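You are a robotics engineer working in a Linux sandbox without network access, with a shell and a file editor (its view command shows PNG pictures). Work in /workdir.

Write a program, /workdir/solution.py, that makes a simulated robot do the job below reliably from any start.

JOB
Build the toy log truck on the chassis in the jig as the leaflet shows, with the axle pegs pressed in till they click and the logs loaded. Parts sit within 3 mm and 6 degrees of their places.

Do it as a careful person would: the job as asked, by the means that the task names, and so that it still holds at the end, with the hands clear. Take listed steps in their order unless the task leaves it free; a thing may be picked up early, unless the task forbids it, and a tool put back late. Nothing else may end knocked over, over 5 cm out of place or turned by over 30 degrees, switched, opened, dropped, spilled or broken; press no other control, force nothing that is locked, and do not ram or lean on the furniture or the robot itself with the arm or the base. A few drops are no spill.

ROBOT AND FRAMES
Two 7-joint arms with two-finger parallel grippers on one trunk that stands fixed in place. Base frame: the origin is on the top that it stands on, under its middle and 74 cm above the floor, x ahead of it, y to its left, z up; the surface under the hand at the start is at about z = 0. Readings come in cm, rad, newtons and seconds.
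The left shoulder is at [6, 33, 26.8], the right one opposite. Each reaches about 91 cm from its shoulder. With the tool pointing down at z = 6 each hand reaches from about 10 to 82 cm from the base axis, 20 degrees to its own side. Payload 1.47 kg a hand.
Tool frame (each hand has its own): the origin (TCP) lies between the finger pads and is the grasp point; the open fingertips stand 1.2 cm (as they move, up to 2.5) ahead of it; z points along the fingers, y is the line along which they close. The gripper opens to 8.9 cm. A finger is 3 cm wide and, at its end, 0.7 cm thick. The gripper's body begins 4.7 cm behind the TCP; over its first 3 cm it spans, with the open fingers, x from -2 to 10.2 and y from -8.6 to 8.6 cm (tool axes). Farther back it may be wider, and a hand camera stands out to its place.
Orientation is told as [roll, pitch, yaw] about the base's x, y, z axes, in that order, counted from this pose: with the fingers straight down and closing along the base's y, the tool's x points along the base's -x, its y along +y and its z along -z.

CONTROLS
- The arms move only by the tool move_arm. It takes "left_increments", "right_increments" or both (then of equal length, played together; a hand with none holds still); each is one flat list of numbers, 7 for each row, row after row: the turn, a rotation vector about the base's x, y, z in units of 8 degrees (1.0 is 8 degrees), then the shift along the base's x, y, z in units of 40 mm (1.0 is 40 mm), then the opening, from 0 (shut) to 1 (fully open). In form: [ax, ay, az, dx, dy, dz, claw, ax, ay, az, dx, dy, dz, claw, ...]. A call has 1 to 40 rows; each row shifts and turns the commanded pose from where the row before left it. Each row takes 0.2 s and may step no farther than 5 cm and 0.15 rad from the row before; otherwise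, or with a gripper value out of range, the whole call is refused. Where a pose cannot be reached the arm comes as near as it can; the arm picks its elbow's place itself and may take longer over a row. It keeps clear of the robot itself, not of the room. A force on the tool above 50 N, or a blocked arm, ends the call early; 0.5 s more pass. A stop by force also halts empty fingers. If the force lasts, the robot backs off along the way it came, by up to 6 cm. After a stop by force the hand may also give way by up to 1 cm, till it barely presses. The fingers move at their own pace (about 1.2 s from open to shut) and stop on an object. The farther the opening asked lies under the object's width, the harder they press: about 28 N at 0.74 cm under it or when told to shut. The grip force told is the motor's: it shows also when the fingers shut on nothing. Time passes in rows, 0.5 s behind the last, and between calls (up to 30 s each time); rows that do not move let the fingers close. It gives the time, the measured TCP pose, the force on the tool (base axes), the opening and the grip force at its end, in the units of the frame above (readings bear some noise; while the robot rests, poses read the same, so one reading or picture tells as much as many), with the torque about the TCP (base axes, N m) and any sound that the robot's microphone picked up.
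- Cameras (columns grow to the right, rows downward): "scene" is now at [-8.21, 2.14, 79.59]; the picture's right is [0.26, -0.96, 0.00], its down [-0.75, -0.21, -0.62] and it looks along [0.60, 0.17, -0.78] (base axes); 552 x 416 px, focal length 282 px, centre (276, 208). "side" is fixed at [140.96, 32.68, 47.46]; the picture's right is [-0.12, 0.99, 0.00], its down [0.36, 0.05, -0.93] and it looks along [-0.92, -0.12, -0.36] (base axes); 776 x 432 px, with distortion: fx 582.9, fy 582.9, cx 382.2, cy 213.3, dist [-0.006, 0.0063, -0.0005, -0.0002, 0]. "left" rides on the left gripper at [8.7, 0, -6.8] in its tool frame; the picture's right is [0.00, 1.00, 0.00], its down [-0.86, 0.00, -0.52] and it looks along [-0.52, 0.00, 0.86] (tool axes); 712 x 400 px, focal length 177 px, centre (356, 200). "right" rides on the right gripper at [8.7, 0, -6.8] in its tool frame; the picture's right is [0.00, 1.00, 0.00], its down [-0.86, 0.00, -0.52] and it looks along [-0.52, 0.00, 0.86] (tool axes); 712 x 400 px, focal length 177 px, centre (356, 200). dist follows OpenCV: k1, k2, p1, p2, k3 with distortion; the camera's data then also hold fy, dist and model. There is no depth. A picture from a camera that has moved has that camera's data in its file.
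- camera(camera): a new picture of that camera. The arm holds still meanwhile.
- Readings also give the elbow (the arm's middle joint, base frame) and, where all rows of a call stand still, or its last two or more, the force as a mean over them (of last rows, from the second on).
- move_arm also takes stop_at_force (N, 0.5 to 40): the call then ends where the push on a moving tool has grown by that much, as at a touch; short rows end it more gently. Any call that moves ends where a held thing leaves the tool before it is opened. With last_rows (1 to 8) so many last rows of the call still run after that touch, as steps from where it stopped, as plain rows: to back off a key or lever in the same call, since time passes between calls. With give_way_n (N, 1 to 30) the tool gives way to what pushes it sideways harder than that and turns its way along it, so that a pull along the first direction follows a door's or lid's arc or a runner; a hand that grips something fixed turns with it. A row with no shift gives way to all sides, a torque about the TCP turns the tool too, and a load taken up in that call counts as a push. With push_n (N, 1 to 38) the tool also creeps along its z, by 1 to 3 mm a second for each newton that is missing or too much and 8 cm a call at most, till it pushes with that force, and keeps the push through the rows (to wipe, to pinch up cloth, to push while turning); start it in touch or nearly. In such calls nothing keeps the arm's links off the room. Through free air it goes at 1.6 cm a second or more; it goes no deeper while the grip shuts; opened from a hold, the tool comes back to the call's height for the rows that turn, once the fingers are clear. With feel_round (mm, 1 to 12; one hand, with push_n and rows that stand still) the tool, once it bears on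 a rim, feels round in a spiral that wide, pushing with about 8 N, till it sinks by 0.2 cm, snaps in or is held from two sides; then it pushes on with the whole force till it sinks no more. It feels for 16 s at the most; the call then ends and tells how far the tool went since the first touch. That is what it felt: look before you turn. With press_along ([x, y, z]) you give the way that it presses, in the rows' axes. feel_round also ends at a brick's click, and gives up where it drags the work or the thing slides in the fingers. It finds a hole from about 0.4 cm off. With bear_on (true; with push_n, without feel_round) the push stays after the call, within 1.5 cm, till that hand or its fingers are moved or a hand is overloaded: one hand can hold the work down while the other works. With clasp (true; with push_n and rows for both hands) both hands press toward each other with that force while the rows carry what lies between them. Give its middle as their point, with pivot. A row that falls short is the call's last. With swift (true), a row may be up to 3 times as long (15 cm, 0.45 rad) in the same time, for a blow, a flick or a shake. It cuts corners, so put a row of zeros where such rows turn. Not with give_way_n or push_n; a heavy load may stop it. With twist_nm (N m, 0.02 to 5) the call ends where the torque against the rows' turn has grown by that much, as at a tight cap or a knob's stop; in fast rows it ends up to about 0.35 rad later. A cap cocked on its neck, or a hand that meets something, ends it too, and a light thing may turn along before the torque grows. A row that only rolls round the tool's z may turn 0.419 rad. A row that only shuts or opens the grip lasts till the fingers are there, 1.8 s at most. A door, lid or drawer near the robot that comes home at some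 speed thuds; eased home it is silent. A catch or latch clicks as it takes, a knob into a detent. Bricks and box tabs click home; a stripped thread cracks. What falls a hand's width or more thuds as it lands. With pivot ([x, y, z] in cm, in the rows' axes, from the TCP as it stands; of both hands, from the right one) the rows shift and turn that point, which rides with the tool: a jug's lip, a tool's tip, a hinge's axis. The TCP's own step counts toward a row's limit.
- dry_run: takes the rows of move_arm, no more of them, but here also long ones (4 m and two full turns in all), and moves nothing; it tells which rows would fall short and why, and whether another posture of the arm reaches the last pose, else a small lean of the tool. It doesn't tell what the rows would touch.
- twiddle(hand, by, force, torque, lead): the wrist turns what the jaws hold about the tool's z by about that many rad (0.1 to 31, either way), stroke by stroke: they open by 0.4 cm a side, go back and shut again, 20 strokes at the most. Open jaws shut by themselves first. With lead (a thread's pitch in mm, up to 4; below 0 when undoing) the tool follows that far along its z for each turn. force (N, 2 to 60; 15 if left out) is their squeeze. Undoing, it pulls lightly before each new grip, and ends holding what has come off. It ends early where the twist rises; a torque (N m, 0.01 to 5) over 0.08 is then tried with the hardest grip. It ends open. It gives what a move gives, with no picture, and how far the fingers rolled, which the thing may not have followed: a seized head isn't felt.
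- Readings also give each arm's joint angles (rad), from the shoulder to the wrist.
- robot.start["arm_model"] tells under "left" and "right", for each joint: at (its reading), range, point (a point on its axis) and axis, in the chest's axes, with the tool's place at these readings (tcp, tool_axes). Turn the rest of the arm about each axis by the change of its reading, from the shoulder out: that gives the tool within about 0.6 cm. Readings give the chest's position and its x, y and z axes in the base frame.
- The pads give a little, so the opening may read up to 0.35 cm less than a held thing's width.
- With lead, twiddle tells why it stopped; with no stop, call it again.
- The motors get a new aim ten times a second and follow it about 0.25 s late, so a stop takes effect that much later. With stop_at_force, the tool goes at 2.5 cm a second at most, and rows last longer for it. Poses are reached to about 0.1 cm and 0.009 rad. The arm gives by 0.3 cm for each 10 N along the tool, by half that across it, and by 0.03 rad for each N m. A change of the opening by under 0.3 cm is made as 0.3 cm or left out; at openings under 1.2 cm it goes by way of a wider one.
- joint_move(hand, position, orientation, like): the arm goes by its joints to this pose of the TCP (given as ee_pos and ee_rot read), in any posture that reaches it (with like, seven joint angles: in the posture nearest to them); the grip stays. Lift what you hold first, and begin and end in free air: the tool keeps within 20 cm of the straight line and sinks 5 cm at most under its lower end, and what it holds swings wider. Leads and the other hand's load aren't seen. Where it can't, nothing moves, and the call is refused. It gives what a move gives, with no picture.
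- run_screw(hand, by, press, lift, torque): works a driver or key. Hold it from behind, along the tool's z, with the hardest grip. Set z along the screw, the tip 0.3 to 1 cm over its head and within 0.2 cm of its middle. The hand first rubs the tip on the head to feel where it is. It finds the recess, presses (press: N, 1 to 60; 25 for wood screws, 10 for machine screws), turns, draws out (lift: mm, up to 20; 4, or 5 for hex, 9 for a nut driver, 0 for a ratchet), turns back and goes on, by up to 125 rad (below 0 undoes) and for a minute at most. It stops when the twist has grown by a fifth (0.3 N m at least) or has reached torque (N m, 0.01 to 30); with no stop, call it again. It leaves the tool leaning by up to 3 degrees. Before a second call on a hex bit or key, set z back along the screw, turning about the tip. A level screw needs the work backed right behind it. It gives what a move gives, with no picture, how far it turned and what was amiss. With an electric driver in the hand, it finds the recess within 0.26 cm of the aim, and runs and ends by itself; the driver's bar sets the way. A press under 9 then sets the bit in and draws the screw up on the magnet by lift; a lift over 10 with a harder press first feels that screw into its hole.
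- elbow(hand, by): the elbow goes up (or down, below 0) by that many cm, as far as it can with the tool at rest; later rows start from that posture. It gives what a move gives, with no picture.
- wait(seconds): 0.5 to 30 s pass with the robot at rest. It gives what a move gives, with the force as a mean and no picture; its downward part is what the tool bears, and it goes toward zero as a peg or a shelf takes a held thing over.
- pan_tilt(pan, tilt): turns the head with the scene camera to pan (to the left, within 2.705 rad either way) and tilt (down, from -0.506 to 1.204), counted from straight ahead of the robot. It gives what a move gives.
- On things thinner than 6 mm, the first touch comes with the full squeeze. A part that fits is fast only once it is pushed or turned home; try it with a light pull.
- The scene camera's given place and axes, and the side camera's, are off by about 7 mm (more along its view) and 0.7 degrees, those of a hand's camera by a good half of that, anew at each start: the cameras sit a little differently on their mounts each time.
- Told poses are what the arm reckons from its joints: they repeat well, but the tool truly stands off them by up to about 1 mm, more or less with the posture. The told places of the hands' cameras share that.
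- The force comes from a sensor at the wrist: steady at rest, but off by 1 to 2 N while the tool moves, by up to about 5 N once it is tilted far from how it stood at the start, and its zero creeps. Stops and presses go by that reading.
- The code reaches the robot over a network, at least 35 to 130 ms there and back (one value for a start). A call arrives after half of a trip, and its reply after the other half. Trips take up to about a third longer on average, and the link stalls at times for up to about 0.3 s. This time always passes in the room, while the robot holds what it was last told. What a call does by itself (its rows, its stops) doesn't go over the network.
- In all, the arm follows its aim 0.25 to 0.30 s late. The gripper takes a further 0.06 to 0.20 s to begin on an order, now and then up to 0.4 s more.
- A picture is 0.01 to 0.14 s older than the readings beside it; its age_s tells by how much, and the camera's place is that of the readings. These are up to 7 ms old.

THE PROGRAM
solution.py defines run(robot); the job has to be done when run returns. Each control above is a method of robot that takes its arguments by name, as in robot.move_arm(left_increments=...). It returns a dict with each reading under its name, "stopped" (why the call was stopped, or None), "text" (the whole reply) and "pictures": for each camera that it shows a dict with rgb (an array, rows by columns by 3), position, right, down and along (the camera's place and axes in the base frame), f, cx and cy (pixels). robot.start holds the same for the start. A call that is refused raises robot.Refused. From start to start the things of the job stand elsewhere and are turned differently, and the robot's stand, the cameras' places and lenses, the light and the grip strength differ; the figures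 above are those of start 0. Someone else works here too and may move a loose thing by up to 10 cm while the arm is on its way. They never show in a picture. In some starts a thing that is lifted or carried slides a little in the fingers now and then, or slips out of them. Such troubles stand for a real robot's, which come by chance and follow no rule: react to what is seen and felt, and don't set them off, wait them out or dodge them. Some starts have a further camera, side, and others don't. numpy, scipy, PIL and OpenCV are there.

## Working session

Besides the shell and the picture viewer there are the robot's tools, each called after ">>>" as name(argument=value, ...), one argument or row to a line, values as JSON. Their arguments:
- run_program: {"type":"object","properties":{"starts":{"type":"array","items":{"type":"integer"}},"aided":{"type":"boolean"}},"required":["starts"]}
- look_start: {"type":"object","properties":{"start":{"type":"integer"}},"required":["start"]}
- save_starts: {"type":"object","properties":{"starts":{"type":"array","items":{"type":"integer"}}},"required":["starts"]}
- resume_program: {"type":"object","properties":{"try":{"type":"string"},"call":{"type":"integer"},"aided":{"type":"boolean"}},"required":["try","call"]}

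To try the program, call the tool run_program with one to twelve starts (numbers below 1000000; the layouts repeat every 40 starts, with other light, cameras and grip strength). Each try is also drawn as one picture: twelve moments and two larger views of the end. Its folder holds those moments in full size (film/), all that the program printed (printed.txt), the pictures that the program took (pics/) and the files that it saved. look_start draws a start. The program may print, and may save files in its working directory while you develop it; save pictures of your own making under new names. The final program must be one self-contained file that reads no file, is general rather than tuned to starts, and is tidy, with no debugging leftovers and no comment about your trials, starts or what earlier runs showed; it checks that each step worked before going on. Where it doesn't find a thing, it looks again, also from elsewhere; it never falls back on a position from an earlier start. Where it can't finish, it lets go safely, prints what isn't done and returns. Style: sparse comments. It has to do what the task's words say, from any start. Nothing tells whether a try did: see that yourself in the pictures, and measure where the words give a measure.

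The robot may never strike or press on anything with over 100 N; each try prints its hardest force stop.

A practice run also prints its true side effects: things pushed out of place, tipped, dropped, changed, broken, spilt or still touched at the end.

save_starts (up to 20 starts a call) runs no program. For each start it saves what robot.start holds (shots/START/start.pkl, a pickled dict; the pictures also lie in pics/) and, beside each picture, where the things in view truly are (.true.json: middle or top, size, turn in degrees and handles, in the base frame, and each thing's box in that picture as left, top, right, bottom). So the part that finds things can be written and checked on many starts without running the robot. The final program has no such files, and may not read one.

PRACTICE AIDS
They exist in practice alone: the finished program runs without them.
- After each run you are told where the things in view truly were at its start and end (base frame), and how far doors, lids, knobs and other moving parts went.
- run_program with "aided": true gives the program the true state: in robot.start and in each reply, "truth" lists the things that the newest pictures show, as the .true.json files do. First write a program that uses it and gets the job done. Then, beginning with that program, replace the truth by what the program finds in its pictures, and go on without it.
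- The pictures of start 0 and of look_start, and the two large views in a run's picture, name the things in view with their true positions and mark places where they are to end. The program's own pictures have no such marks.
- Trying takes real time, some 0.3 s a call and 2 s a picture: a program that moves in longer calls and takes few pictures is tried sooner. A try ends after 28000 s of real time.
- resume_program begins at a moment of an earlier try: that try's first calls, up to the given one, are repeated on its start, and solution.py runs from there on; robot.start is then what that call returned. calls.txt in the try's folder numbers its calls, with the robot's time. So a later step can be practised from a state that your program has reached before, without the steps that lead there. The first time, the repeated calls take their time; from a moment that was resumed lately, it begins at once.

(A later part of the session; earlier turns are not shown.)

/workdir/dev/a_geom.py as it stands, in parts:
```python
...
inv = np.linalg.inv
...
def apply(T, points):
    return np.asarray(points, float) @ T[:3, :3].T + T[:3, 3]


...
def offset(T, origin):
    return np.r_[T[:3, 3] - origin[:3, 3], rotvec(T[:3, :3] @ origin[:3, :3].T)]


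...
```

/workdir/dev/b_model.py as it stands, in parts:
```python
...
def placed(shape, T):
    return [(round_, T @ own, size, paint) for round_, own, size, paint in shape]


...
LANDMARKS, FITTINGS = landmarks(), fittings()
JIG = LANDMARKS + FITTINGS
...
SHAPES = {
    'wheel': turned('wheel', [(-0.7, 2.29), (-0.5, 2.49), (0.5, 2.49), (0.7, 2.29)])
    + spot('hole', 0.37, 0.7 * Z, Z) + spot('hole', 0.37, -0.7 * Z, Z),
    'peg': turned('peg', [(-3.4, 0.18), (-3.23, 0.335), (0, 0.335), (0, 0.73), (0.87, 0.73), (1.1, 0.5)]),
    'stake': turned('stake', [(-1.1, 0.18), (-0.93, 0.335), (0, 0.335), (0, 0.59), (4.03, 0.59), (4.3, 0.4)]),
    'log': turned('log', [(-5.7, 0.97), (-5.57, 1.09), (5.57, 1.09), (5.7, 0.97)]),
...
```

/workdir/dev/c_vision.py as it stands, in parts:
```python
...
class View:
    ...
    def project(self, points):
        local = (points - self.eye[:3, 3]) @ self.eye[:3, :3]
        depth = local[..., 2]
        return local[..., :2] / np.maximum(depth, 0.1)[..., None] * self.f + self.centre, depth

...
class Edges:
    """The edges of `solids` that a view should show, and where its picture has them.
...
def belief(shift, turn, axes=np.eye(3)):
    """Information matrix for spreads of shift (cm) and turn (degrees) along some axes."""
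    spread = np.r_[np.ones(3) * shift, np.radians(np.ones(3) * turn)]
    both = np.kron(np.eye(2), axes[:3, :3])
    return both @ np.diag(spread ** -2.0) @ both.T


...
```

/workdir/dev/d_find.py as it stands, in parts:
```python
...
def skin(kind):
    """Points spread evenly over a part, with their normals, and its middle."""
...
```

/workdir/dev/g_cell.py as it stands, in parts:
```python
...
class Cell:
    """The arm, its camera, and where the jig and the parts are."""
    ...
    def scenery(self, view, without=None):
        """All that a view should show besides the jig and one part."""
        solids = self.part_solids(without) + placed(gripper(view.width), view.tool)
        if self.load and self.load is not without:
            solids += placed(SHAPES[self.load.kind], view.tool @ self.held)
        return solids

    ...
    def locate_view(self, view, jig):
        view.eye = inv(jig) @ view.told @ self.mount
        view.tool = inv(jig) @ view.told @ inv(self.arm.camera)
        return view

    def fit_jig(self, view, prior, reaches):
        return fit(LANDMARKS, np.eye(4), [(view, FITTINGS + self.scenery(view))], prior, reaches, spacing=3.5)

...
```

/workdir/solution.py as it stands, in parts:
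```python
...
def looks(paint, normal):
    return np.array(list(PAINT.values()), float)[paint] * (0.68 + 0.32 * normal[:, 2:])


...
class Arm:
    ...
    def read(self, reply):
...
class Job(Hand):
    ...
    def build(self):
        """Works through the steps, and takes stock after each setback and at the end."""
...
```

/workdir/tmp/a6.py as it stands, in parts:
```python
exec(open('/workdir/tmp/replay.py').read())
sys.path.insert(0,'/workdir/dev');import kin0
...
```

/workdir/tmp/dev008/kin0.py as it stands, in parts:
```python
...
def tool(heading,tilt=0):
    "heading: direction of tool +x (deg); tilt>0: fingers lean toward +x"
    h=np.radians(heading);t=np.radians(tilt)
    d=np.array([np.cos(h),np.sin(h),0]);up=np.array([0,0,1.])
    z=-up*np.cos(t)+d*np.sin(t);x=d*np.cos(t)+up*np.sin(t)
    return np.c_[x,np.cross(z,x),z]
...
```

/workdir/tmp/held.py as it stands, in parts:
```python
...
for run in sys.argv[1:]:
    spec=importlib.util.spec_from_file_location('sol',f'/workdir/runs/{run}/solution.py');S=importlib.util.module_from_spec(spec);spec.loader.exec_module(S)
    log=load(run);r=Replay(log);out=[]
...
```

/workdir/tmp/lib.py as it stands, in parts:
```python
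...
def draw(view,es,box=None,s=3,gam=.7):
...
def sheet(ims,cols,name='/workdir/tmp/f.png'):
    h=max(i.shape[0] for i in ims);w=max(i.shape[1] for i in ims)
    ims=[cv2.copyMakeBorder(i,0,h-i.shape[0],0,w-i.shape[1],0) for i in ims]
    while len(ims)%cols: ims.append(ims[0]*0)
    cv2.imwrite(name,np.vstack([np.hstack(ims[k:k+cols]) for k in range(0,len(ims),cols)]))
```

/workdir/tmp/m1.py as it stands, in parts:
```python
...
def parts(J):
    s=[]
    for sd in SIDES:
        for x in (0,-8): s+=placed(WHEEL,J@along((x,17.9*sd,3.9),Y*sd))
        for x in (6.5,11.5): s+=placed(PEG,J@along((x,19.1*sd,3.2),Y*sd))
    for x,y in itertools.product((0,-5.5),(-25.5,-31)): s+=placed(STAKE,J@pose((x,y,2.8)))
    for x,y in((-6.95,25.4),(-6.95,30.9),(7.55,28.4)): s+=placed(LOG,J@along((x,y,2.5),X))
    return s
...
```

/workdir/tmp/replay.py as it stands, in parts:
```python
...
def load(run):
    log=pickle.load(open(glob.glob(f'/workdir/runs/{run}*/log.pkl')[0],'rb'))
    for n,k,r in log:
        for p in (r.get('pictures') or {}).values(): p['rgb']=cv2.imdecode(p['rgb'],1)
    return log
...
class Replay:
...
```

```bash
cd /workdir && export OMP_NUM_THREADS=1 OPENBLAS_NUM_THREADS=1 && cat tmp/replay.py; cat > tmp/looks.py <<'E'
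"""cache every look of runs (scenery, told pose, jig) by replay: python3 tmp/looks.py RUN... -> /tmp/looks_RUN.pkl"""
import sys,glob,pickle,importlib.util,os,io,contextlib,copy
exec(open('/workdir/tmp/replay.py').read())
for run in sys.argv[1:]:
    spec=importlib.util.spec_from_file_location('sol',f'/workdir/runs/{run}/solution.py');S=importlib.util.module_from_spec(spec);spec.loader.exec_module(S)
    log=load(run);r=Replay(log);out=[];ev=[]
    class J(S.Job):
        def look(s):
            v=super().look();d=dict(vars(v));d['rgb']=r.i
            if not out: s.jig0=s.jig
            out.append(dict(call=r.i,view=d,jig=s.jig,jig0=s.jig0,frame=s.arm.frame,mount=s.mount,camera=s.arm.camera,held=s.held,load=s.load and s.load.kind,parts=[(p.kind,p.pose,p is s.load) for p in s.parts]));return v
        def note(s,tag,part,T,ref,value,view):
            if part is not None: ev.append(dict(tag=tag,call=r.i,kind=part.kind,T=T,ref=ref,value=value,held=s.held,frame=s.arm.frame,told=s.arm.told,aim=s.arm.aim,force=s.arm.force,pinch=s.pinch,n=s.parts.index(part)))
    try:
        with contextlib.redirect_stdout(io.StringIO()): J(r).build()
    except End as e: print('end',e)
    print(run,r.i,len(log),len(out));pickle.dump((out,ev),open(f'/tmp/looks_{run}.pkl','wb'))
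E
(python3 tmp/looks.py 009_start82 009_start116 009_start43 009_start80 009_start103 > tmp/o1 2>&1 &  python3 tmp/looks.py 009_start94 009_start100 009_start84 009_start91 > tmp/o2 2>&1; wait); cat tmp/o1 tmp/o2
```

```text
exec(open('/workdir/tmp/lib.py').read())
def load(run):
    log=pickle.load(open(glob.glob(f'/workdir/runs/{run}*/log.pkl')[0],'rb'))
    for n,k,r in log:
        for p in (r.get('pictures') or {}).values(): p['rgb']=cv2.imdecode(p['rgb'],1)
    return log
class End(Exception): pass
class Replay:
    class Refused(Exception): pass
    def __init__(s,log): s.log=log;s.start=log[0][2];s.i=0
    def __getattr__(s,name):
        def call(**k):
            s.i+=1
            if s.i>=len(s.log) or s.log[s.i][0]!=name: raise End(f'{s.i} {name}')
            if 'refused' in s.log[s.i][2]: raise s.Refused(s.log[s.i][2]['refused'])
            return s.log[s.i][2]
        return call
def survey_views(log,hand='left'):
    "calibrated cell and a view for each picture of that hand, by call number"
    c=Cell(Replay(log));c.jig=rough_jig([View(log[0][2]['pictures'][n]) for n in('scene','left','right')])[1]
    vs={};w=8.87;c.arm.camera=NOM
    for i,(n,k,r) in enumerate(log):
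        w=r.get(hand+'_width',w)
        if n=='camera' and hand in r['pictures']: v=View(r['pictures'][hand]);v.width=w;vs[i]=v
    first=list(vs.values())[:5]
    c.jig=c.jig@c.fit_jig(c.locate_view(first[0],c.jig),belief(2,3),(14,8,4,2))[0]
    c.calibrate(first)
    for v in vs.values():
        e,v.support=c.fit_jig(c.locate_view(v,c.jig),belief(.04,.07),(2,1.5));c.locate_view(v,c.jig@e)
    return c,vs
def crop(v,p,r=3.0,s=None,marks=()):
    px,d=v.project(np.array(p,float));h=int(r*v.f[0]/d);s=s or 200/h
    M=np.array([[s,0,200-s*px[0]],[0,s,200-s*px[1]]])
    im=cv2.warpAffine(v.rgb[...,::-1],M,(400,400),flags=cv2.INTER_CUBIC).clip(0,255);im=(255*(im/255)**.7).astype('u1')
    for m in marks:
        for q in v.project(np.array(m,float))[0]: cv2.circle(im,tuple(((M@[*q,1])*16).astype(int)),12,(0,255,0),-1,cv2.LINE_AA,4)
    return im
009_start82 585 587 82
009_start116 482 484 69
009_start43 402 404 59
009_start80 416 418 63
009_start103 424 426 62
009_start94 511 513 125
009_start100 462 464 74
009_start84 428 430 61
009_start91 424 426 63
```

```bash
cd /workdir && export OMP_NUM_THREADS=1 OPENBLAS_NUM_THREADS=1 && cat > tmp/lk.py <<'E'
exec(open('/workdir/tmp/replay.py').read())
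import json
def looks_of(run):
    out,ev=pickle.load(open(f'/tmp/looks_{run}.pkl','rb'));log=pickle.load(open(f'/workdir/runs/{run}/log.pkl','rb'))
    for o in out:
        v=View.__new__(View);v.__dict__.update(o['view']);v.rgb=cv2.imdecode(log[o['call']][2]['pictures']['left']['rgb'],1).astype('f4');o['v']=v
        o['truth']=log[o['call']][2].get('truth')
    return out,ev,log
def cell_for(o,log,jig=None):
    c=Cell(Replay(log));c.jig=o['jig0'] if jig is None else jig;c.mount=o['mount'];c.arm.camera=o['camera'];c.held=o['held']
    for p,(k,T,l) in zip(c.parts,o['parts']):
        p.pose=T
        if l: c.load=p
    c.locate_view(o['v'],c.jig);return c
E
cat > tmp/c1.py <<'E'
exec(open('/workdir/tmp/lk.py').read())
ims=[]
for run,calls in (('009_start82',(90,)),('009_start94',(159,255)),('009_start84',(405,))):
    out,ev,log=looks_of(run)
    for o in out:
        if o['call'] in calls:
            c=cell_for(o,log);v=o['v'];e,s=c.fit_jig(v,belief(.04,.07),(2,1.5));print(run,o['call'],offset(e,np.eye(4)),s,v.tool[:3,3],v.tool[:3,0],v.tool[:3,2])
            ims.append(draw(v,[Edges(v,LANDMARKS,FITTINGS+c.scenery(v),2,3.5)],s=1))
sheet(ims,2)
E
python3 tmp/c1.py
```

```text
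009_start82 90 [ 0.031  0.027 -0.055  0.001  0.    -0.   ] 0.5229346043198313 [-6.503 -5.693  6.54 ] [-0.001 -1.     0.003] [ 0.257 -0.003 -0.967]
009_start94 159 [-0.001  0.033  0.017  0.001  0.001 -0.001] 0.5230021654172622 [-6.655 -5.617  6.519] [ 0.02  -0.998 -0.059] [ 0.255  0.063 -0.965]
009_start94 255 [-0.02  -0.006 -0.067  0.001  0.001  0.001] 0.5611659069756055 [-6.233 -8.775  5.474] [ 0.011 -0.961  0.275] [-0.001 -0.275 -0.961]
009_start84 405 [ 0.043 -0.01   0.004 -0.    -0.001 -0.001] 0.44735225288713987 [ 7.551 28.527  8.994] [1.    0.002 0.002] [ 0.002 -0.004 -1.   ]
```

View /workdir/tmp/f.png

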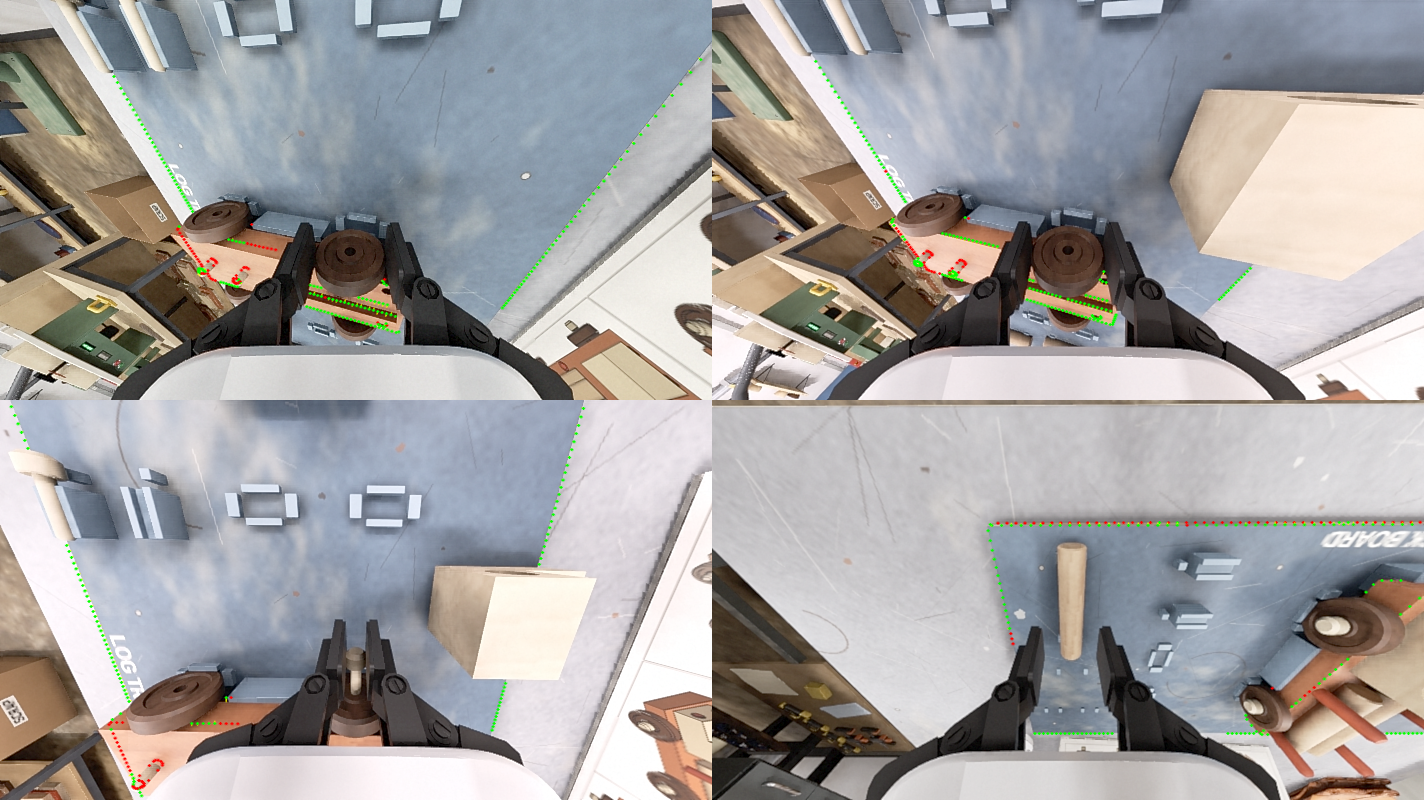

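```bash
cd /workdir && export OMP_NUM_THREADS=1 OPENBLAS_NUM_THREADS=1 && cat > tmp/c2.py <<'E'
exec(open('/workdir/tmp/lk.py').read())
np.set_printoptions(precision=2,suppress=True,linewidth=200,sign=' ',floatmode='fixed')
kind=sys.argv[1]
for run in sys.argv[2:]:
    out,ev=pickle.load(open(f'/tmp/looks_009_start{run}.pkl','rb'));J=out[0]['jig0'];print('==',run)
    h0=None
    for i,e in enumerate(ev):
        if e['kind']!=kind: continue
        if e['tag']=='pick': h0=None
        if e['tag']=='held':
            if h0 is None: h0=inv(e['frame'])@e['told'];h0=inv(h0)@e['ref']
            sup=e['value']
        if e['tag']=='insert':
            goal=e['ref'];tool=inv(J)@e['told'];trim=offset(inv(J)@e['frame'],np.eye(4))
            raw=offset(tool@h0,goal);vis=offset(tool@e['held'],tool@h0);fr=apply(inv(J)@e['frame'],goal[:3,3])-goal[:3,3]
            print(f"{e['call']} g{goal[:2,3].round().astype(int)} left {e['value']:.2f} raw",raw[:2],np.degrees(raw[3:]).round(1),'vis',vis[:2],np.degrees(vis[3:]).round(1),'trim',fr[:2],f'sup {sup:.2f} F',e['force'].round(1))
E
python3 tmp/c2.py cab 82 100 80 43 84 91 103 116
```

```text
== 82
358 g[ 6  0] left 1.12 raw [ 0.22 -0.15] [ 0.00 -0.50 -0.00] vis [-0.18  0.15] [ 0.30  0.20  0.10] trim [ 0.02  0.01] sup 0.46 F [-2.20  2.10  8.00]
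365 g[ 6  0] left 1.06 raw [ 0.26 -0.29] [-0.60 -0.60 -0.10] vis [-0.19  0.15] [ 0.30  0.30  0.10] trim [ 0.03  0.01] sup 0.44 F [-0.90  0.80  7.10]
373 g[ 6  0] left 1.07 raw [ 0.25 -0.15] [-0.50 -0.40 -0.00] vis [-0.19  0.15] [ 0.30  0.30  0.10] trim [ 0.02  0.00] sup 0.46 F [-2.50  2.30  8.00]
379 g[ 6  0] left 1.06 raw [ 0.36 -0.17] [-0.30 -0.70 -0.10] vis [-0.19  0.16] [ 0.30  0.20  0.10] trim [ 0.02 -0.01] sup 0.50 F [-1.00  0.60  7.20]
385 g[ 6  0] left 0.96 raw [ 0.01 -0.17] [-0.20 -0.10 -0.20] vis [-0.20  0.16] [ 0.40  0.30  0.10] trim [ 0.02 -0.00] sup 0.50 F [-6.30  4.60  7.00]
393 g[ 6  0] left 1.07 raw [ 0.27 -0.37] [-0.50 -1.10 -0.30] vis [-0.21  0.16] [ 0.30  0.50  0.10] trim [ 0.02  0.01] sup 0.50 F [-1.00  1.30  7.00]
400 g[ 6  0] left 1.12 raw [ 0.31  0.02] [-0.50 -1.30 -0.00] vis [-0.28  0.16] [ 0.40  1.30  0.10] trim [ 0.02  0.01] sup 0.49 F [-0.60  1.40  7.10]
406 g[ 6  0] left 1.06 raw [ 0.36 -0.23] [-0.20 -1.00 -0.20] vis [-0.21  0.16] [ 0.40  0.60  0.10] trim [ 0.03  0.02] sup 0.38 F [-2.30  3.00  8.20]
413 g[ 6  0] left 1.08 raw [ 0.16 -0.16] [-0.90 -0.70 -0.20] vis [-0.22  0.16] [ 0.40  0.70  0.10] trim [ 0.03  0.01] sup 0.43 F [-0.90  0.80  7.00]
421 g[ 6  0] left 1.07 raw [ 0.18 -0.27] [-0.40 -0.60 -0.30] vis [-0.20  0.16] [ 0.30  0.50  0.10] trim [ 0.01  0.06] sup 0.39 F [-0.90  0.60  6.90]
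427 g[ 6  0] left 1.07 raw [ 0.32 -0.03] [-0.30 -0.90 -0.20] vis [-0.20  0.15] [ 0.30  0.50  0.10] trim [ 0.02  0.04] sup 0.35 F [-2.20  2.70  8.10]
434 g[ 6  0] left 1.05 raw [ 0.45 -0.14] [-0.50 -0.90  0.20] vis [-0.19  0.15] [ 0.30  0.40  0.10] trim [ 0.02  0.03] sup 0.36 F [-0.90  0.80  7.10]
446 g[ 6  0] left -0.11 raw [ 0.03 -0.12] [-0.30 -0.50 -0.30] vis [-0.23  0.15] [ 0.30  0.80  0.10] trim [ 0.02  0.04] sup 0.43 F [-6.70  5.50  7.90]
== 100
255 g[ 6  0] left 1.00 raw [ 0.09 -0.35] [-0.60  0.20 -0.30] vis [-0.04  0.31] [ 0.40 -0.20  0.40] trim [ 0.01 -0.04] sup 0.94 F [-4.70  3.20  7.10]
262 g[ 6  0] left 1.08 raw [ 0.08 -0.57] [-1.80 -0.10 -0.60] vis [-0.03  0.41] [ 1.50 -0.30  0.50] trim [ 0.02 -0.02] sup 0.89 F [-1.30  0.80  7.90]
269 g[ 6  0] left 0.93 raw [ 0.06 -0.33] [-1.80  0.20 -0.50] vis [-0.03  0.42] [ 1.50 -0.30  0.50] trim [ 0.02 -0.02] sup 0.92 F [-3.50  3.40  6.10]
276 g[ 6  0] left 1.06 raw [ 0.14 -0.51] [-2.20  0.10 -0.80] vis [-0.03  0.43] [ 1.50 -0.40  0.50] trim [ 0.01 -0.01] sup 0.92 F [-3.40  1.00  8.50]
283 g[ 6  0] left 0.93 raw [ 0.02 -0.44] [-1.70  0.20 -0.40] vis [-0.03  0.44] [ 1.50 -0.40  0.60] trim [ 0.01 -0.01] sup 0.92 F [-3.30  3.30  6.60]
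292 g[ 6  0] left 1.05 raw [ 0.11 -0.72] [-2.60  0.00 -0.50] vis [-0.03  0.53] [ 2.30 -0.30  0.60] trim [ 0.02 -0.02] sup 0.94 F [-1.80  2.80 10.20]
300 g[ 6  0] left -0.12 raw [-0.05 -0.40] [-2.80  0.40 -1.00] vis [-0.03  0.55] [ 2.60 -0.40  0.50] trim [ 0.01 -0.02] sup 0.94 F [-5.20  2.70  9.10]
== 80
274 g[ 6  0] left 1.15 raw [ 0.03 -0.10] [-0.30 -0.30  0.10] vis [ 0.00  0.12] [ 0.50  0.00  0.10] trim [ 0.00  0.00] sup 0.83 F [-2.70  3.20 10.00]
280 g[ 6  0] left 1.28 raw [ 0.03 -0.31] [-0.70 -0.30 -0.30] vis [ 0.01  0.12] [ 0.50 -0.20  0.20] trim [-0.02 -0.00] sup 0.85 F [-0.90  0.10  6.80]
286 g[ 6  0] left 0.09 raw [-0.04 -0.02] [-0.50  0.20 -0.10] vis [ 0.03  0.13] [ 0.60 -0.40  0.20] trim [ 0.00  0.01] sup 0.84 F [-3.20  1.80  9.60]
== 43
270 g[ 6  0] left 1.11 raw [ 0.05  0.21] [ 0.30 -0.60  0.30] vis [-0.00 -0.21] [-0.30 -0.00 -0.20] trim [-0.01  0.02] sup 0.76 F [-1.90  1.50  6.10]
276 g[ 6  0] left -0.05 raw [ 0.00  0.16] [ 0.50 -0.10  0.20] vis [-0.01 -0.22] [-0.20  0.00 -0.30] trim [-0.02  0.02] sup 0.80 F [-0.80  1.30  7.40]
== 84
290 g[ 6  0] left 0.05 raw [-0.07  0.00] [-0.60  0.00 -0.30] vis [ 0.04 -0.02] [ 0.50  0.10 -0.10] trim [-0.01  0.05] sup 0.96 F [-6.30  0.90  8.40]
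== 91
291 g[ 6  0] left 0.02 raw [-0.27  0.06] [ 0.30  0.30 -0.20] vis [ 0.29 -0.08] [-0.20 -0.50  0.20] trim [-0.10 -0.02] sup 0.79 F [ 1.40  4.50  7.10]
== 103
288 g[ 6  0] left 0.07 raw [-0.25 -0.05] [-0.20  1.60  0.30] vis [ 0.29  0.01] [ 0.10 -1.60  0.00] trim [ 0.00 -0.05] sup 0.90 F [-3.10  3.80  6.10]
== 116
285 g[ 6  0] left 0.04 raw [ 0.05 -0.10] [ 0.20 -0.20 -0.50] vis [-0.20  0.10] [-0.10  1.00  0.10] trim [ 0.00  0.01] sup 0.89 F [-7.40  6.80  8.10]
```

```bash
cd /workdir && export OMP_NUM_THREADS=1 OPENBLAS_NUM_THREADS=1 && python3 tmp/c2.py stake 116 82 100 | sed 's/  */ /g'; python3 tmp/c2.py wheel 91 43 84 100 | sed 's/  */ /g'; grep "TAKE stake" runs/009_start116/notes.txt | cut -c1-150; grep -E "^\[(35[5-9]|38[1-5]) " runs/009_start82/notes.txt | cut -c1-120
```

```text
== 116
306 g[-1 3] left 0.09 raw [ 0.02 -0.01] [ 0.10 0.10 0.40] vis [-0.05 0.04] [-0.00 0.00 -0.00] trim [ 0.00 -0.01] sup 0.84 F [ 1.20 4.70 7.80]
322 g[-9 3] left 0.10 raw [-0.02 -0.14] [ 0.50 -0.40 -0.30] vis [ 0.00 0.09] [-0.30 0.60 0.00] trim [ 0.03 -0.04] sup 1.00 F [-0.30 5.30 11.60]
339 g[-1 -3] left 0.08 raw [-0.04 -0.13] [-0.00 0.70 0.00] vis [ 0.00 0.02] [-0.60 -0.70 0.10] trim [-0.01 0.02] sup 0.94 F [ 0.10 2.40 10.10]
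355 g[-9 -3] left 1.14 raw [ 0.12 -0.12] [ 0.60 -0.80 0.30] vis [-0.04 0.05] [-0.70 0.70 0.00] trim [ 0.03 0.02] sup 0.96 F [ 0.50 1.60 8.20]
362 g[-9 -3] left 1.10 raw [ 0.05 -0.27] [ 0.30 -0.40 -0.30] vis [-0.03 0.06] [-0.50 0.40 0.00] trim [ 0.03 -0.01] sup 0.97 F [-0.40 2.20 8.30]
368 g[-9 -3] left 1.08 raw [ 0.04 -0.05] [-0.10 -0.10 0.30] vis [-0.02 0.08] [ 0.00 -0.10 0.00] trim [ 0.02 0.02] sup 0.93 F [ 0.20 1.80 7.90]
374 g[-9 -3] left 1.03 raw [ 0.04 -0.15] [-0.50 0.70 -0.30] vis [-0.01 0.08] [ 0.30 -0.40 0.00] trim [ 0.00 0.02] sup 0.83 F [-0.60 1.70 8.20]
380 g[-9 -3] left 1.00 raw [-0.10 -0.11] [-0.80 1.00 0.20] vis [ 0.01 0.11] [ 0.70 -0.80 0.00] trim [ 0.04 0.00] sup 0.95 F [-0.90 1.60 8.80]
386 g[-9 -3] left 1.03 raw [-0.03 -0.35] [-1.30 1.30 -0.20] vis [ 0.03 0.13] [ 1.30 -1.40 0.00] trim [ 0.01 0.03] sup 0.95 F [ 0.20 1.60 8.00]
392 g[-9 -3] left 0.97 raw [-0.04 -0.04] [-2.70 2.00 0.20] vis [ 0.08 0.18] [ 2.20 -2.20 0.00] trim [ 0.02 0.02] sup 0.88 F [ 0.30 0.90 8.20]
398 g[-9 -3] left 1.00 raw [-0.00 -0.30] [-2.60 2.40 -0.30] vis [ 0.08 0.18] [ 2.20 -2.30 0.00] trim [ 0.03 0.02] sup 0.89 F [-0.60 1.80 8.50]
404 g[-9 -3] left 1.01 raw [-0.24 -0.17] [-2.60 2.90 0.00] vis [ 0.10 0.21] [ 2.60 -2.60 0.00] trim [-0.01 0.02] sup 0.99 F [-0.30 2.30 8.50]
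415 g[-9 -3] left -0.09 raw [-0.17 -0.34] [-3.10 3.10 -0.40] vis [ 0.13 0.22] [ 3.10 -3.20 0.00] trim [ 0.01 0.02] sup 0.98 F [ 0.20 3.00 9.00]
== 82
463 g[-1 3] left 1.19 raw [-0.03 -0.06] [ 0.30 0.80 -0.30] vis [ 0.05 -0.02] [-0.60 -0.60 0.00] trim [ 0.01 -0.01] sup 0.96 F [-1.90 0.50 8.10]
474 g[-1 3] left 0.08 raw [ 0.12 -0.13] [-0.20 -1.20 0.30] vis [-0.04 0.02] [ 0.40 0.70 0.00] trim [ 0.01 -0.01] sup 0.94 F [-1.20 5.10 9.80]
495 g[-9 3] left 0.06 raw [-0.07 -0.05] [ 0.10 0.40 -0.20] vis [ 0.05 -0.03] [-0.60 -0.60 0.00] trim [-0.02 -0.03] sup 0.96 F [ 0.30 4.20 10.70]
511 g[-1 -3] left 0.07 raw [ 0.05 -0.04] [-0.00 0.10 0.00] vis [-0.03 0.00] [-0.00 -0.20 -0.00] trim [-0.02 -0.02] sup 0.81 F [-1.20 2.30 9.70]
527 g[-9 -3] left 0.06 raw [ 0.08 -0.10] [-0.00 -0.00 -0.20] vis [-0.01 0.00] [-0.10 -0.10 -0.10] trim [ 0.02 -0.02] sup 0.92 F [-1.20 2.20 8.90]
== 100
318 g[-1 3] left -0.04 raw [-0.06 -0.02] [ 1.20 0.40 0.10] vis [ 0.09 -0.04] [-0.80 -0.50 -0.00] trim [ 0.01 -0.00] sup 0.98 F [-1.90 2.30 9.30]
337 g[-9 3] left -0.01 raw [-0.10 0.08] [ 1.50 0.40 0.10] vis [ 0.13 -0.10] [-1.30 -0.70 -0.00] trim [-0.00 -0.01] sup 0.99 F [-1.30 1.00 8.70]
353 g[-1 -3] left -0.01 raw [-0.08 -0.10] [ 0.20 0.20 -0.10] vis [ 0.08 0.05] [-0.20 -0.40 0.10] trim [-0.01 -0.02] sup 0.96 F [-1.70 1.80 8.40]
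371 g[-9 -3] left -0.05 raw [-0.06 0.08] [ 1.40 0.20 -0.10] vis [ 0.10 -0.09] [-1.20 -0.60 -0.00] trim [-0.00 -0.00] sup 0.99 F [-0.40 0.60 8.70]
== 91
38 g[ 7 -5] left -0.02 raw [ 0.02 0.01] [ 0.50 -0.30 -0.10] vis [ 0.03 -0.01] [-0.20 0.00 0.00] trim [ 0.00 0.00] sup 0.92 F [ 0.40 0.50 4.70]
54 g[ 7 5] left -0.04 raw [ 0.08 -0.00] [ 0.40 0.10 -0.40] vis [-0.02 -0.05] [-0.30 -0.00 0.10] trim [ 0.03 -0.03] sup 1.00 F [-0.70 1.80 4.20]
70 g[-6 5] left -0.09 raw [ 0.11 -0.01] [ 0.00 -0.10 -0.00] vis [-0.05 -0.04] [-0.20 -0.10 0.10] trim [ 0.06 -0.01] sup 1.00 F [-1.00 1.10 5.90]
109 g[-6 -5] left 0.33 raw [ 0.08 0.07] [ 1.40 -0.20 0.20] vis [-0.03 -0.07] [-1.00 -0.00 -0.20] trim [ 0.02 0.01] sup 0.62 F [-0.10 0.10 4.90]
117 g[-6 -5] left 0.45 raw [ 0.08 -0.04] [-1.20 -0.00 0.00] vis [-0.04 -0.05] [ 1.20 -0.00 0.30] trim [ 0.04 0.04] sup 0.58 F [ 0.40 0.80 6.20]
124 g[-6 -5] left 0.31 raw [ 0.10 0.10] [-1.00 -0.20 -0.70] vis [-0.04 -0.05] [ 0.70 -0.00 0.20] trim [ 0.04 0.02] sup 0.67 F [-0.90 -2.60 6.60]
130 g[-6 -5] left -0.10 raw [ 0.12 0.10] [-0.80 0.20 0.20] vis [-0.05 -0.05] [ 1.10 -0.00 0.30] trim [ 0.02 0.03] sup 0.57 F [-2.60 2.60 7.60]
== 43
38 g[ 7 -5] left -0.01 raw [-0.04 -0.03] [ 0.30 -0.20 -0.00] vis [ 0.04 -0.00] [-0.10 -0.10 -0.00] trim [-0.04 -0.01] sup 0.93 F [-0.30 1.70 5.40]
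54 g[ 7 5] left -0.08 raw [-0.01 -0.04] [ 0.40 0.10 0.10] vis [ 0.01 -0.03] [-0.60 -0.00 0.20] trim [-0.01 -0.03] sup 1.00 F [-0.60 1.10 4.10]
71 g[-6 5] left -0.06 raw [ 0.02 0.06] [ 0.20 0.10 0.10] vis [-0.06 -0.05] [-0.30 -0.10 0.10] trim [ 0.01 0.03] sup 0.98 F [-1.30 0.50 5.00]
91 g[-6 -5] left 0.80 raw [ 0.05 0.14] [ 0.80 -0.10 0.20] vis [-0.05 -0.10] [-0.60 -0.00 -0.10] trim [-0.01 0.05] sup 0.75 F [-0.40 -0.80 6.90]
102 g[-6 -5] left -0.05 raw [ 0.10 0.37] [-5.30 0.00 0.40] vis [-0.06 -0.39] [ 4.90 0.00 -0.20] trim [ 0.00 0.06] sup 0.96 F [-0.10 0.90 5.70]
== 84
38 g[ 7 -5] left -0.07 raw [-0.03 0.02] [ 0.70 -0.20 0.00] vis [ 0.05 -0.05] [-0.80 0.10 0.20] trim [-0.01 0.03] sup 0.87 F [-0.90 0.10 3.30]
57 g[ 7 5] left -0.03 raw [-0.01 -0.05] [-0.00 -0.20 0.10] vis [ 0.04 0.01] [ 0.00 0.10 -0.20] trim [ 0.01 0.01] sup 0.99 F [-1.00 1.70 6.70]
74 g[-6 5] left -0.06 raw [-0.02 -0.04] [ 0.00 -0.10 -0.00] vis [-0.02 -0.02] [-0.30 0.00 0.00] trim [-0.04 -0.01] sup 1.00 F [-1.70 3.30 7.20]
110 g[-6 -5] left 0.39 raw [-0.08 -0.02] [ 0.70 -0.00 0.40] vis [ 0.01 -0.05] [-0.50 -0.00 -0.00] trim [-0.02 0.03] sup 0.70 F [-1.30 1.30 5.20]
114 g[-6 -5] left -0.03 raw [-0.05 -0.07] [-1.10 0.10 -0.70] vis [ 0.02 -0.03] [ 1.50 -0.00 0.40] trim [-0.01 0.04] sup 0.61 F [-0.60 1.30 2.70]
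== 100
38 g[ 7 -5] left 0.39 raw [-0.03 0.13] [ 1.20 -0.00 -0.10] vis [ 0.07 -0.11] [-1.10 -0.00 0.30] trim [ 0.01 0.03] sup 0.91 F [-0.30 0.00 6.00]
43 g[ 7 -5] left -0.05 raw [-0.05 0.01] [-0.70 -0.00 -0.10] vis [ 0.07 -0.10] [ 0.70 -0.00 -0.10] trim [ 0.01 -0.02] sup 0.93 F [-0.50 0.90 5.10]
58 g[ 7 5] left -0.05 raw [-0.05 0.09] [ 0.40 -0.20 -0.30] vis [ 0.07 -0.11] [-0.60 0.00 -0.10] trim [-0.00 0.02] sup 1.00 F [-1.10 -0.40 4.60]
75 g[-6 5] left -0.11 raw [ 0.00 -0.03] [ 0.80 -0.10 0.20] vis [-0.01 -0.09] [-0.90 -0.10 -0.10] trim [-0.00 -0.08] sup 0.99 F [-0.60 3.40 8.40]
90 g[-6 -5] left -0.02 raw [ 0.03 0.05] [ 0.60 -0.40 -0.00] vis [-0.01 -0.12] [-0.60 0.00 -0.00] trim [ 0.01 0.01] sup 0.66 F [ 0.10 1.60 4.60]
[289 370s] TAKE stake [  0.  -25.5   2.7] px 0.00 depth 1.15 head -90 lean 30 roll 0 st 0.90 bend 0.39 tw 9 cost 2.8 w 1.18 room 1.6
[310 399s] TAKE stake [ -5.5 -25.5   2.7] px 0.00 depth 1.15 head -90 lean 30 roll 0 st 0.90 bend 0.37 tw 0 cost 2.8 w 1.18 room 1.6
[326 422s] TAKE stake [  0.  -31.    2.7] px 0.60 depth 0.75 head -90 lean 30 roll 0 st 0.97 bend 0.60 tw 7 cost 6.8 w 1.18 room 1.6
[343 446s] TAKE stake [ -5.5 -31.    2.7] px 0.60 depth 0.75 head -90 lean 30 roll 0 st 0.97 bend 0.57 tw 0 cost 6.4 w 1.18 room 1.6
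[356 441s] creep cab [-0.02 -0.04  1.43] [ 0.4 -0.2  0. ] 1.30 F [-0.9  0.6  1. ] w 5.0
[357 442s] creep cab [-0.03 -0.04  1.42] [ 0.2 -0.5  0. ] 4.30 F [0.3 0.4 4. ] w 5.0
[358 443s] creep cab [-0.03 -0.04  1.42] [ 0.3 -0.4  0.1] 8.30 F [-2.2  2.1  8. ] w 5.0
[358 443s] insert cab [ 0.01 -0.01  1.14] [ 0.3 -0.4  0.1] 1.12 F [-2.2  2.1  8. ] w 5.0
[381 465s] held <-0.03 0.15 -0.11 t0 y90> cab [-0.01  0.   -0.01] [0.  0.1 0. ] 0.50 jig [-0.05  0.02 -0.03] 0.76
[383 468s] creep cab [-0.13  0.05  1.23] [-0.1  0.2  0. ] 0.40 F [-1.3  0.8 -0. ] w 5.0
[384 469s] creep cab [-0.1   0.01  1.25] [0.1 0.2 0.1] 5.49 F [-5.3  3.4  5.1] w 5.0
[385 470s] creep cab [-0.1  -0.02  1.26] [0.1 0.2 0. ] 7.39 F [-6.3  4.6  7. ] w 5.0
[385 470s] insert cab [-0.21 -0.01  0.94] [0.1 0.2 0. ] 0.96 F [-6.3  4.6  7. ] w 5.0
```

```bash
cd /workdir && export OMP_NUM_THREADS=1 OPENBLAS_NUM_THREADS=1 && cat > tmp/c3.py <<'E'
exec(open('/workdir/tmp/lk.py').read())
ims=[]
for spec in sys.argv[1:]:
    run,call=spec.split(':');run='009_start'+run if len(run)<5 else run;call=int(call)
    out,ev,log=looks_of(run)
    e=[e for e in ev if e['tag'] in('held','done','pick') and e['call']>=call][0];o=[o for o in out if o['call']==e['call']][0]
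    c=cell_for(o,log,o['frame']);v=o['v'];p=c.parts[e['n']];print(run,e['call'],e['tag'],e['kind'],e['value'],offset(e['T'],e['ref']))
    px=v.project(apply(e['ref'],skin(e['kind'])[2]))[0].astype(int);x0=int(np.clip(px[0]-110,0,712-220));y0=int(np.clip(px[1]-95,0,400-190))
    ims.append(draw(v,[Edges(v,placed(SHAPES[e['kind']],e['ref']),JIG+c.scenery(v,p),4,1.5,e['tag']=='held' or e['kind']=='log')],(x0,y0,x0+220,y0+190),s=2))
sheet(ims,3)
E
python3 tmp/c3.py 82:345 80:395 100:388 91:100 116:348 100:245
```

```text
009_start82 346 done peg 0.9147850524438546 [ 0.001 -0.082 -0.041 -0.002  0.    -0.   ]
009_start80 396 held log 0.07681750968002955 [-0.001  0.002  0.007  0.     0.005 -0.   ]
009_start100 391 done log 0.7842065792654913 [ 0.281  0.098  0.091 -0.     0.06   0.   ]
009_start91 103 held wheel 0.6171896265514677 [-0.028  0.001 -0.017 -0.017 -0.    -0.004]
009_start116 351 held stake 0.9630533218362556 [-0.004 -0.008  0.076 -0.012  0.012 -0.   ]
009_start100 250 held cab 0.9418108685385745 [ 0.004  0.099 -0.098  0.007 -0.002  0.004]
```

View /workdir/tmp/f.png

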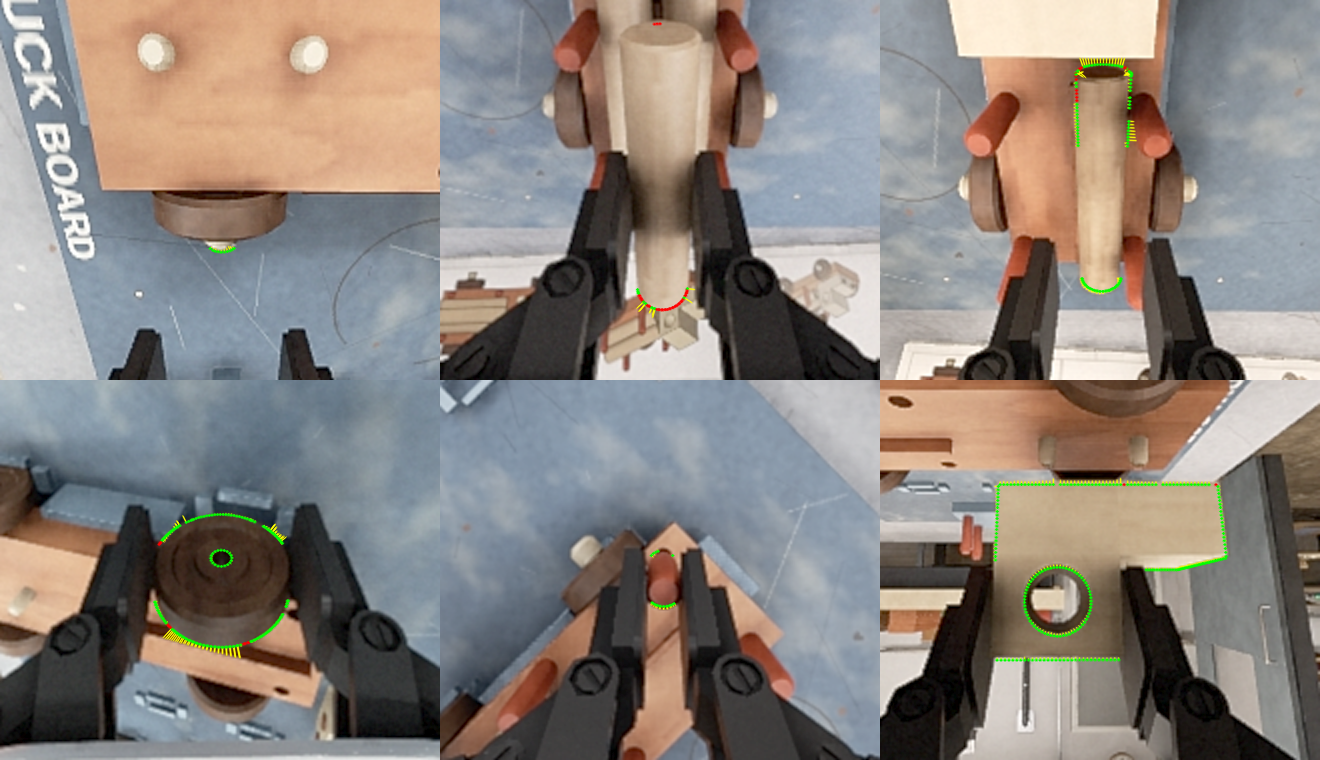

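```bash
cd /workdir && export OMP_NUM_THREADS=1 OPENBLAS_NUM_THREADS=1 && python3 tmp/c3.py 82:352 91:283 103:281 && grep -hE "(pick|held|done) <.*> log" runs/009_start{80,82,43,91,116}/notes.txt | sed 's/  */ /g; s/\[[0-9]* [0-9]*s\] //; s/ jig.*//; s/ y-*[0-9]*> log/>/' | paste - - - | cut -c1-230 | head -8; grep -h "TAKE log" runs/009_start{80,116,100}/notes.txt | cut -c10-120
```

```text
009_start82 354 held cab 0.45667311589680804 [-0.021  0.054 -0.143  0.004  0.004 -0.   ]
009_start91 283 pick cab 0.6776612365735922 [-0.008 -0.024  0.066  0.001  0.007  0.001]
009_start103 282 held cab 0.8979570469676813 [ 0.169 -0.027 -0.019  0.001 -0.026 -0.   ]
pick <0.06 0.05 -0.17 t90> [-0.02 0.05 0.05] [ 0. -0. 0.2] 0.99	held <0.16 0.12 -0.05 t90> [ 0.02 -0.03 -0.01] [-0. 1.4 -0.1] 0.43	done <0.11 0.09 -0.16 t90> [-0.05 -0.05 0.05] [ 0. -0.2 0.1] 0.62
pick <0.07 0.08 -0.18 t90> [-0.03 0.04 0.06] [0. 0.1 0.1] 0.96	held <0.15 0.09 -0.19 t90> [0. 0.01 0.04] [-0. 1.7 -0.3] 0.55	done <0.23 0.06 -0.14 t90> [-0.03 0.13 0.03] [ 0. -1.1 0.3] 0.68
pick <0.06 0.10 -0.15 t90> [0.01 0.04 0.04] [ 0. -0.1 0.1] 0.97	held <0.16 0.07 -0.17 t90> [-0. 0. 0.01] [ 0. 0.3 -0. ] 0.08	held <0.11 0.12 -0.21 t71> [ 0.05 -0.02 -0. ] [0. 1.2 0.1] 0.28
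done <0.16 0.06 -0.17 t90> [ 0.03 -0.02 -0.04] [-0. -1.5 0.1] 0.93	pick <0.03 0.05 -0.11 t90> [-0.15 0.08 0.01] [-0. -0.2 0.1] 0.99	held <0.11 0.15 -0.11 t90> [ 0.03 -0.04 0.02] [-0. -0.4 -0.2] 0.63
done <-0.02 0.07 -0.18 t90> [-0.01 -0. 0.04] [-0. -0.1 0.3] 0.58	pick <0.00 0.11 -0.13 t90> [-0.13 0.04 0.05] [ 0. -0. 0.1] 0.97	held <0.15 0.12 0.00 t90> [ 0.02 -0.03 -0.11] [0. 1.2 0.1] 0.59
done <0.03 0.10 -0.18 t90> [0. 0.05 0.05] [-0. -0.1 0. ] 0.73	pick <0.04 0.12 -0.08 t90> [-0.14 0.09 0.01] [0. 0. 0.2] 0.99	held <0.13 0.05 -0.13 t90> [ 0. -0. -0.] [ 0. -0. 0.] 0.61
done <0.06 0.14 -0.14 t90> [-0.02 0. 0.01] [ 0. -0.2 -0.3] 0.93	pick <0.09 0.04 -0.17 t90> [-0. 0.06 0. ] [0. 0.1 0. ] 1.00	held <0.11 0.07 -0.19 t90> [ 0.09 -0.04 0.03] [0. 0. 0.] 0.80
done <0.07 0.09 -0.20 t90> [-0.13 0.09 0.04] [ 0. 0.1 -0. ] 0.57	pick <0.14 0.07 -0.15 t90> [-0.05 0.05 -0.02] [-0. 0.3 0.1] 0.99	held <0.13 0.09 -0.19 t90> [ 0. -0.04 -0.01] [-0. -0.3 0.1] 0.72
] TAKE log [-6.95 25.4   2.5 ] px 0.00 depth 0.45 head 0 lean 0 roll 0 st 0.27 bend 0.48 tw -42 cost 3.2 w 2.18
] TAKE log [-6.95 30.9   2.5 ] px 0.60 depth 0.45 head 0 lean -15 roll 0 st 0.32 bend 0.78 tw -19 cost 7.8 w 2.
] TAKE log [ 7.52 28.4   2.5 ] px 0.00 depth 0.45 head 0 lean 0 roll 0 st 0.44 bend 0.48 tw -22 cost 1.7 w 2.18
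] TAKE log [-6.95 25.4   2.5 ] px 0.00 depth 0.45 head 180 lean -0 roll 0 st 0.30 bend 0.47 tw 88 cost 3.5 w 2.
] TAKE log [-6.95 30.9   2.5 ] px 0.00 depth 0.45 head 180 lean -0 roll 0 st 0.22 bend 0.55 tw 87 cost 9.7 w 2.
] TAKE log [ 7.52 28.4   2.5 ] px 0.00 depth 0.45 head 0 lean 0 roll 0 st 0.31 bend 0.47 tw -61 cost 2.3 w 2.18
] TAKE log [ 7.52 28.4   2.5 ] px 0.00 depth 0.45 head 0 lean 0 roll 0 st 0.40 bend 0.47 tw -6 cost 2.5 w 2.18 
] TAKE log [-6.95 25.4   2.5 ] px 0.60 depth 0.45 head 0 lean -15 roll 0 st 0.30 bend 0.80 tw -11 cost 7.9 w 2.
] TAKE log [-6.95 30.9   2.5 ] px 0.60 depth 0.45 head -0 lean -15 roll -0 st 0.28 bend 0.81 tw -2 cost 3.5 w 2
```

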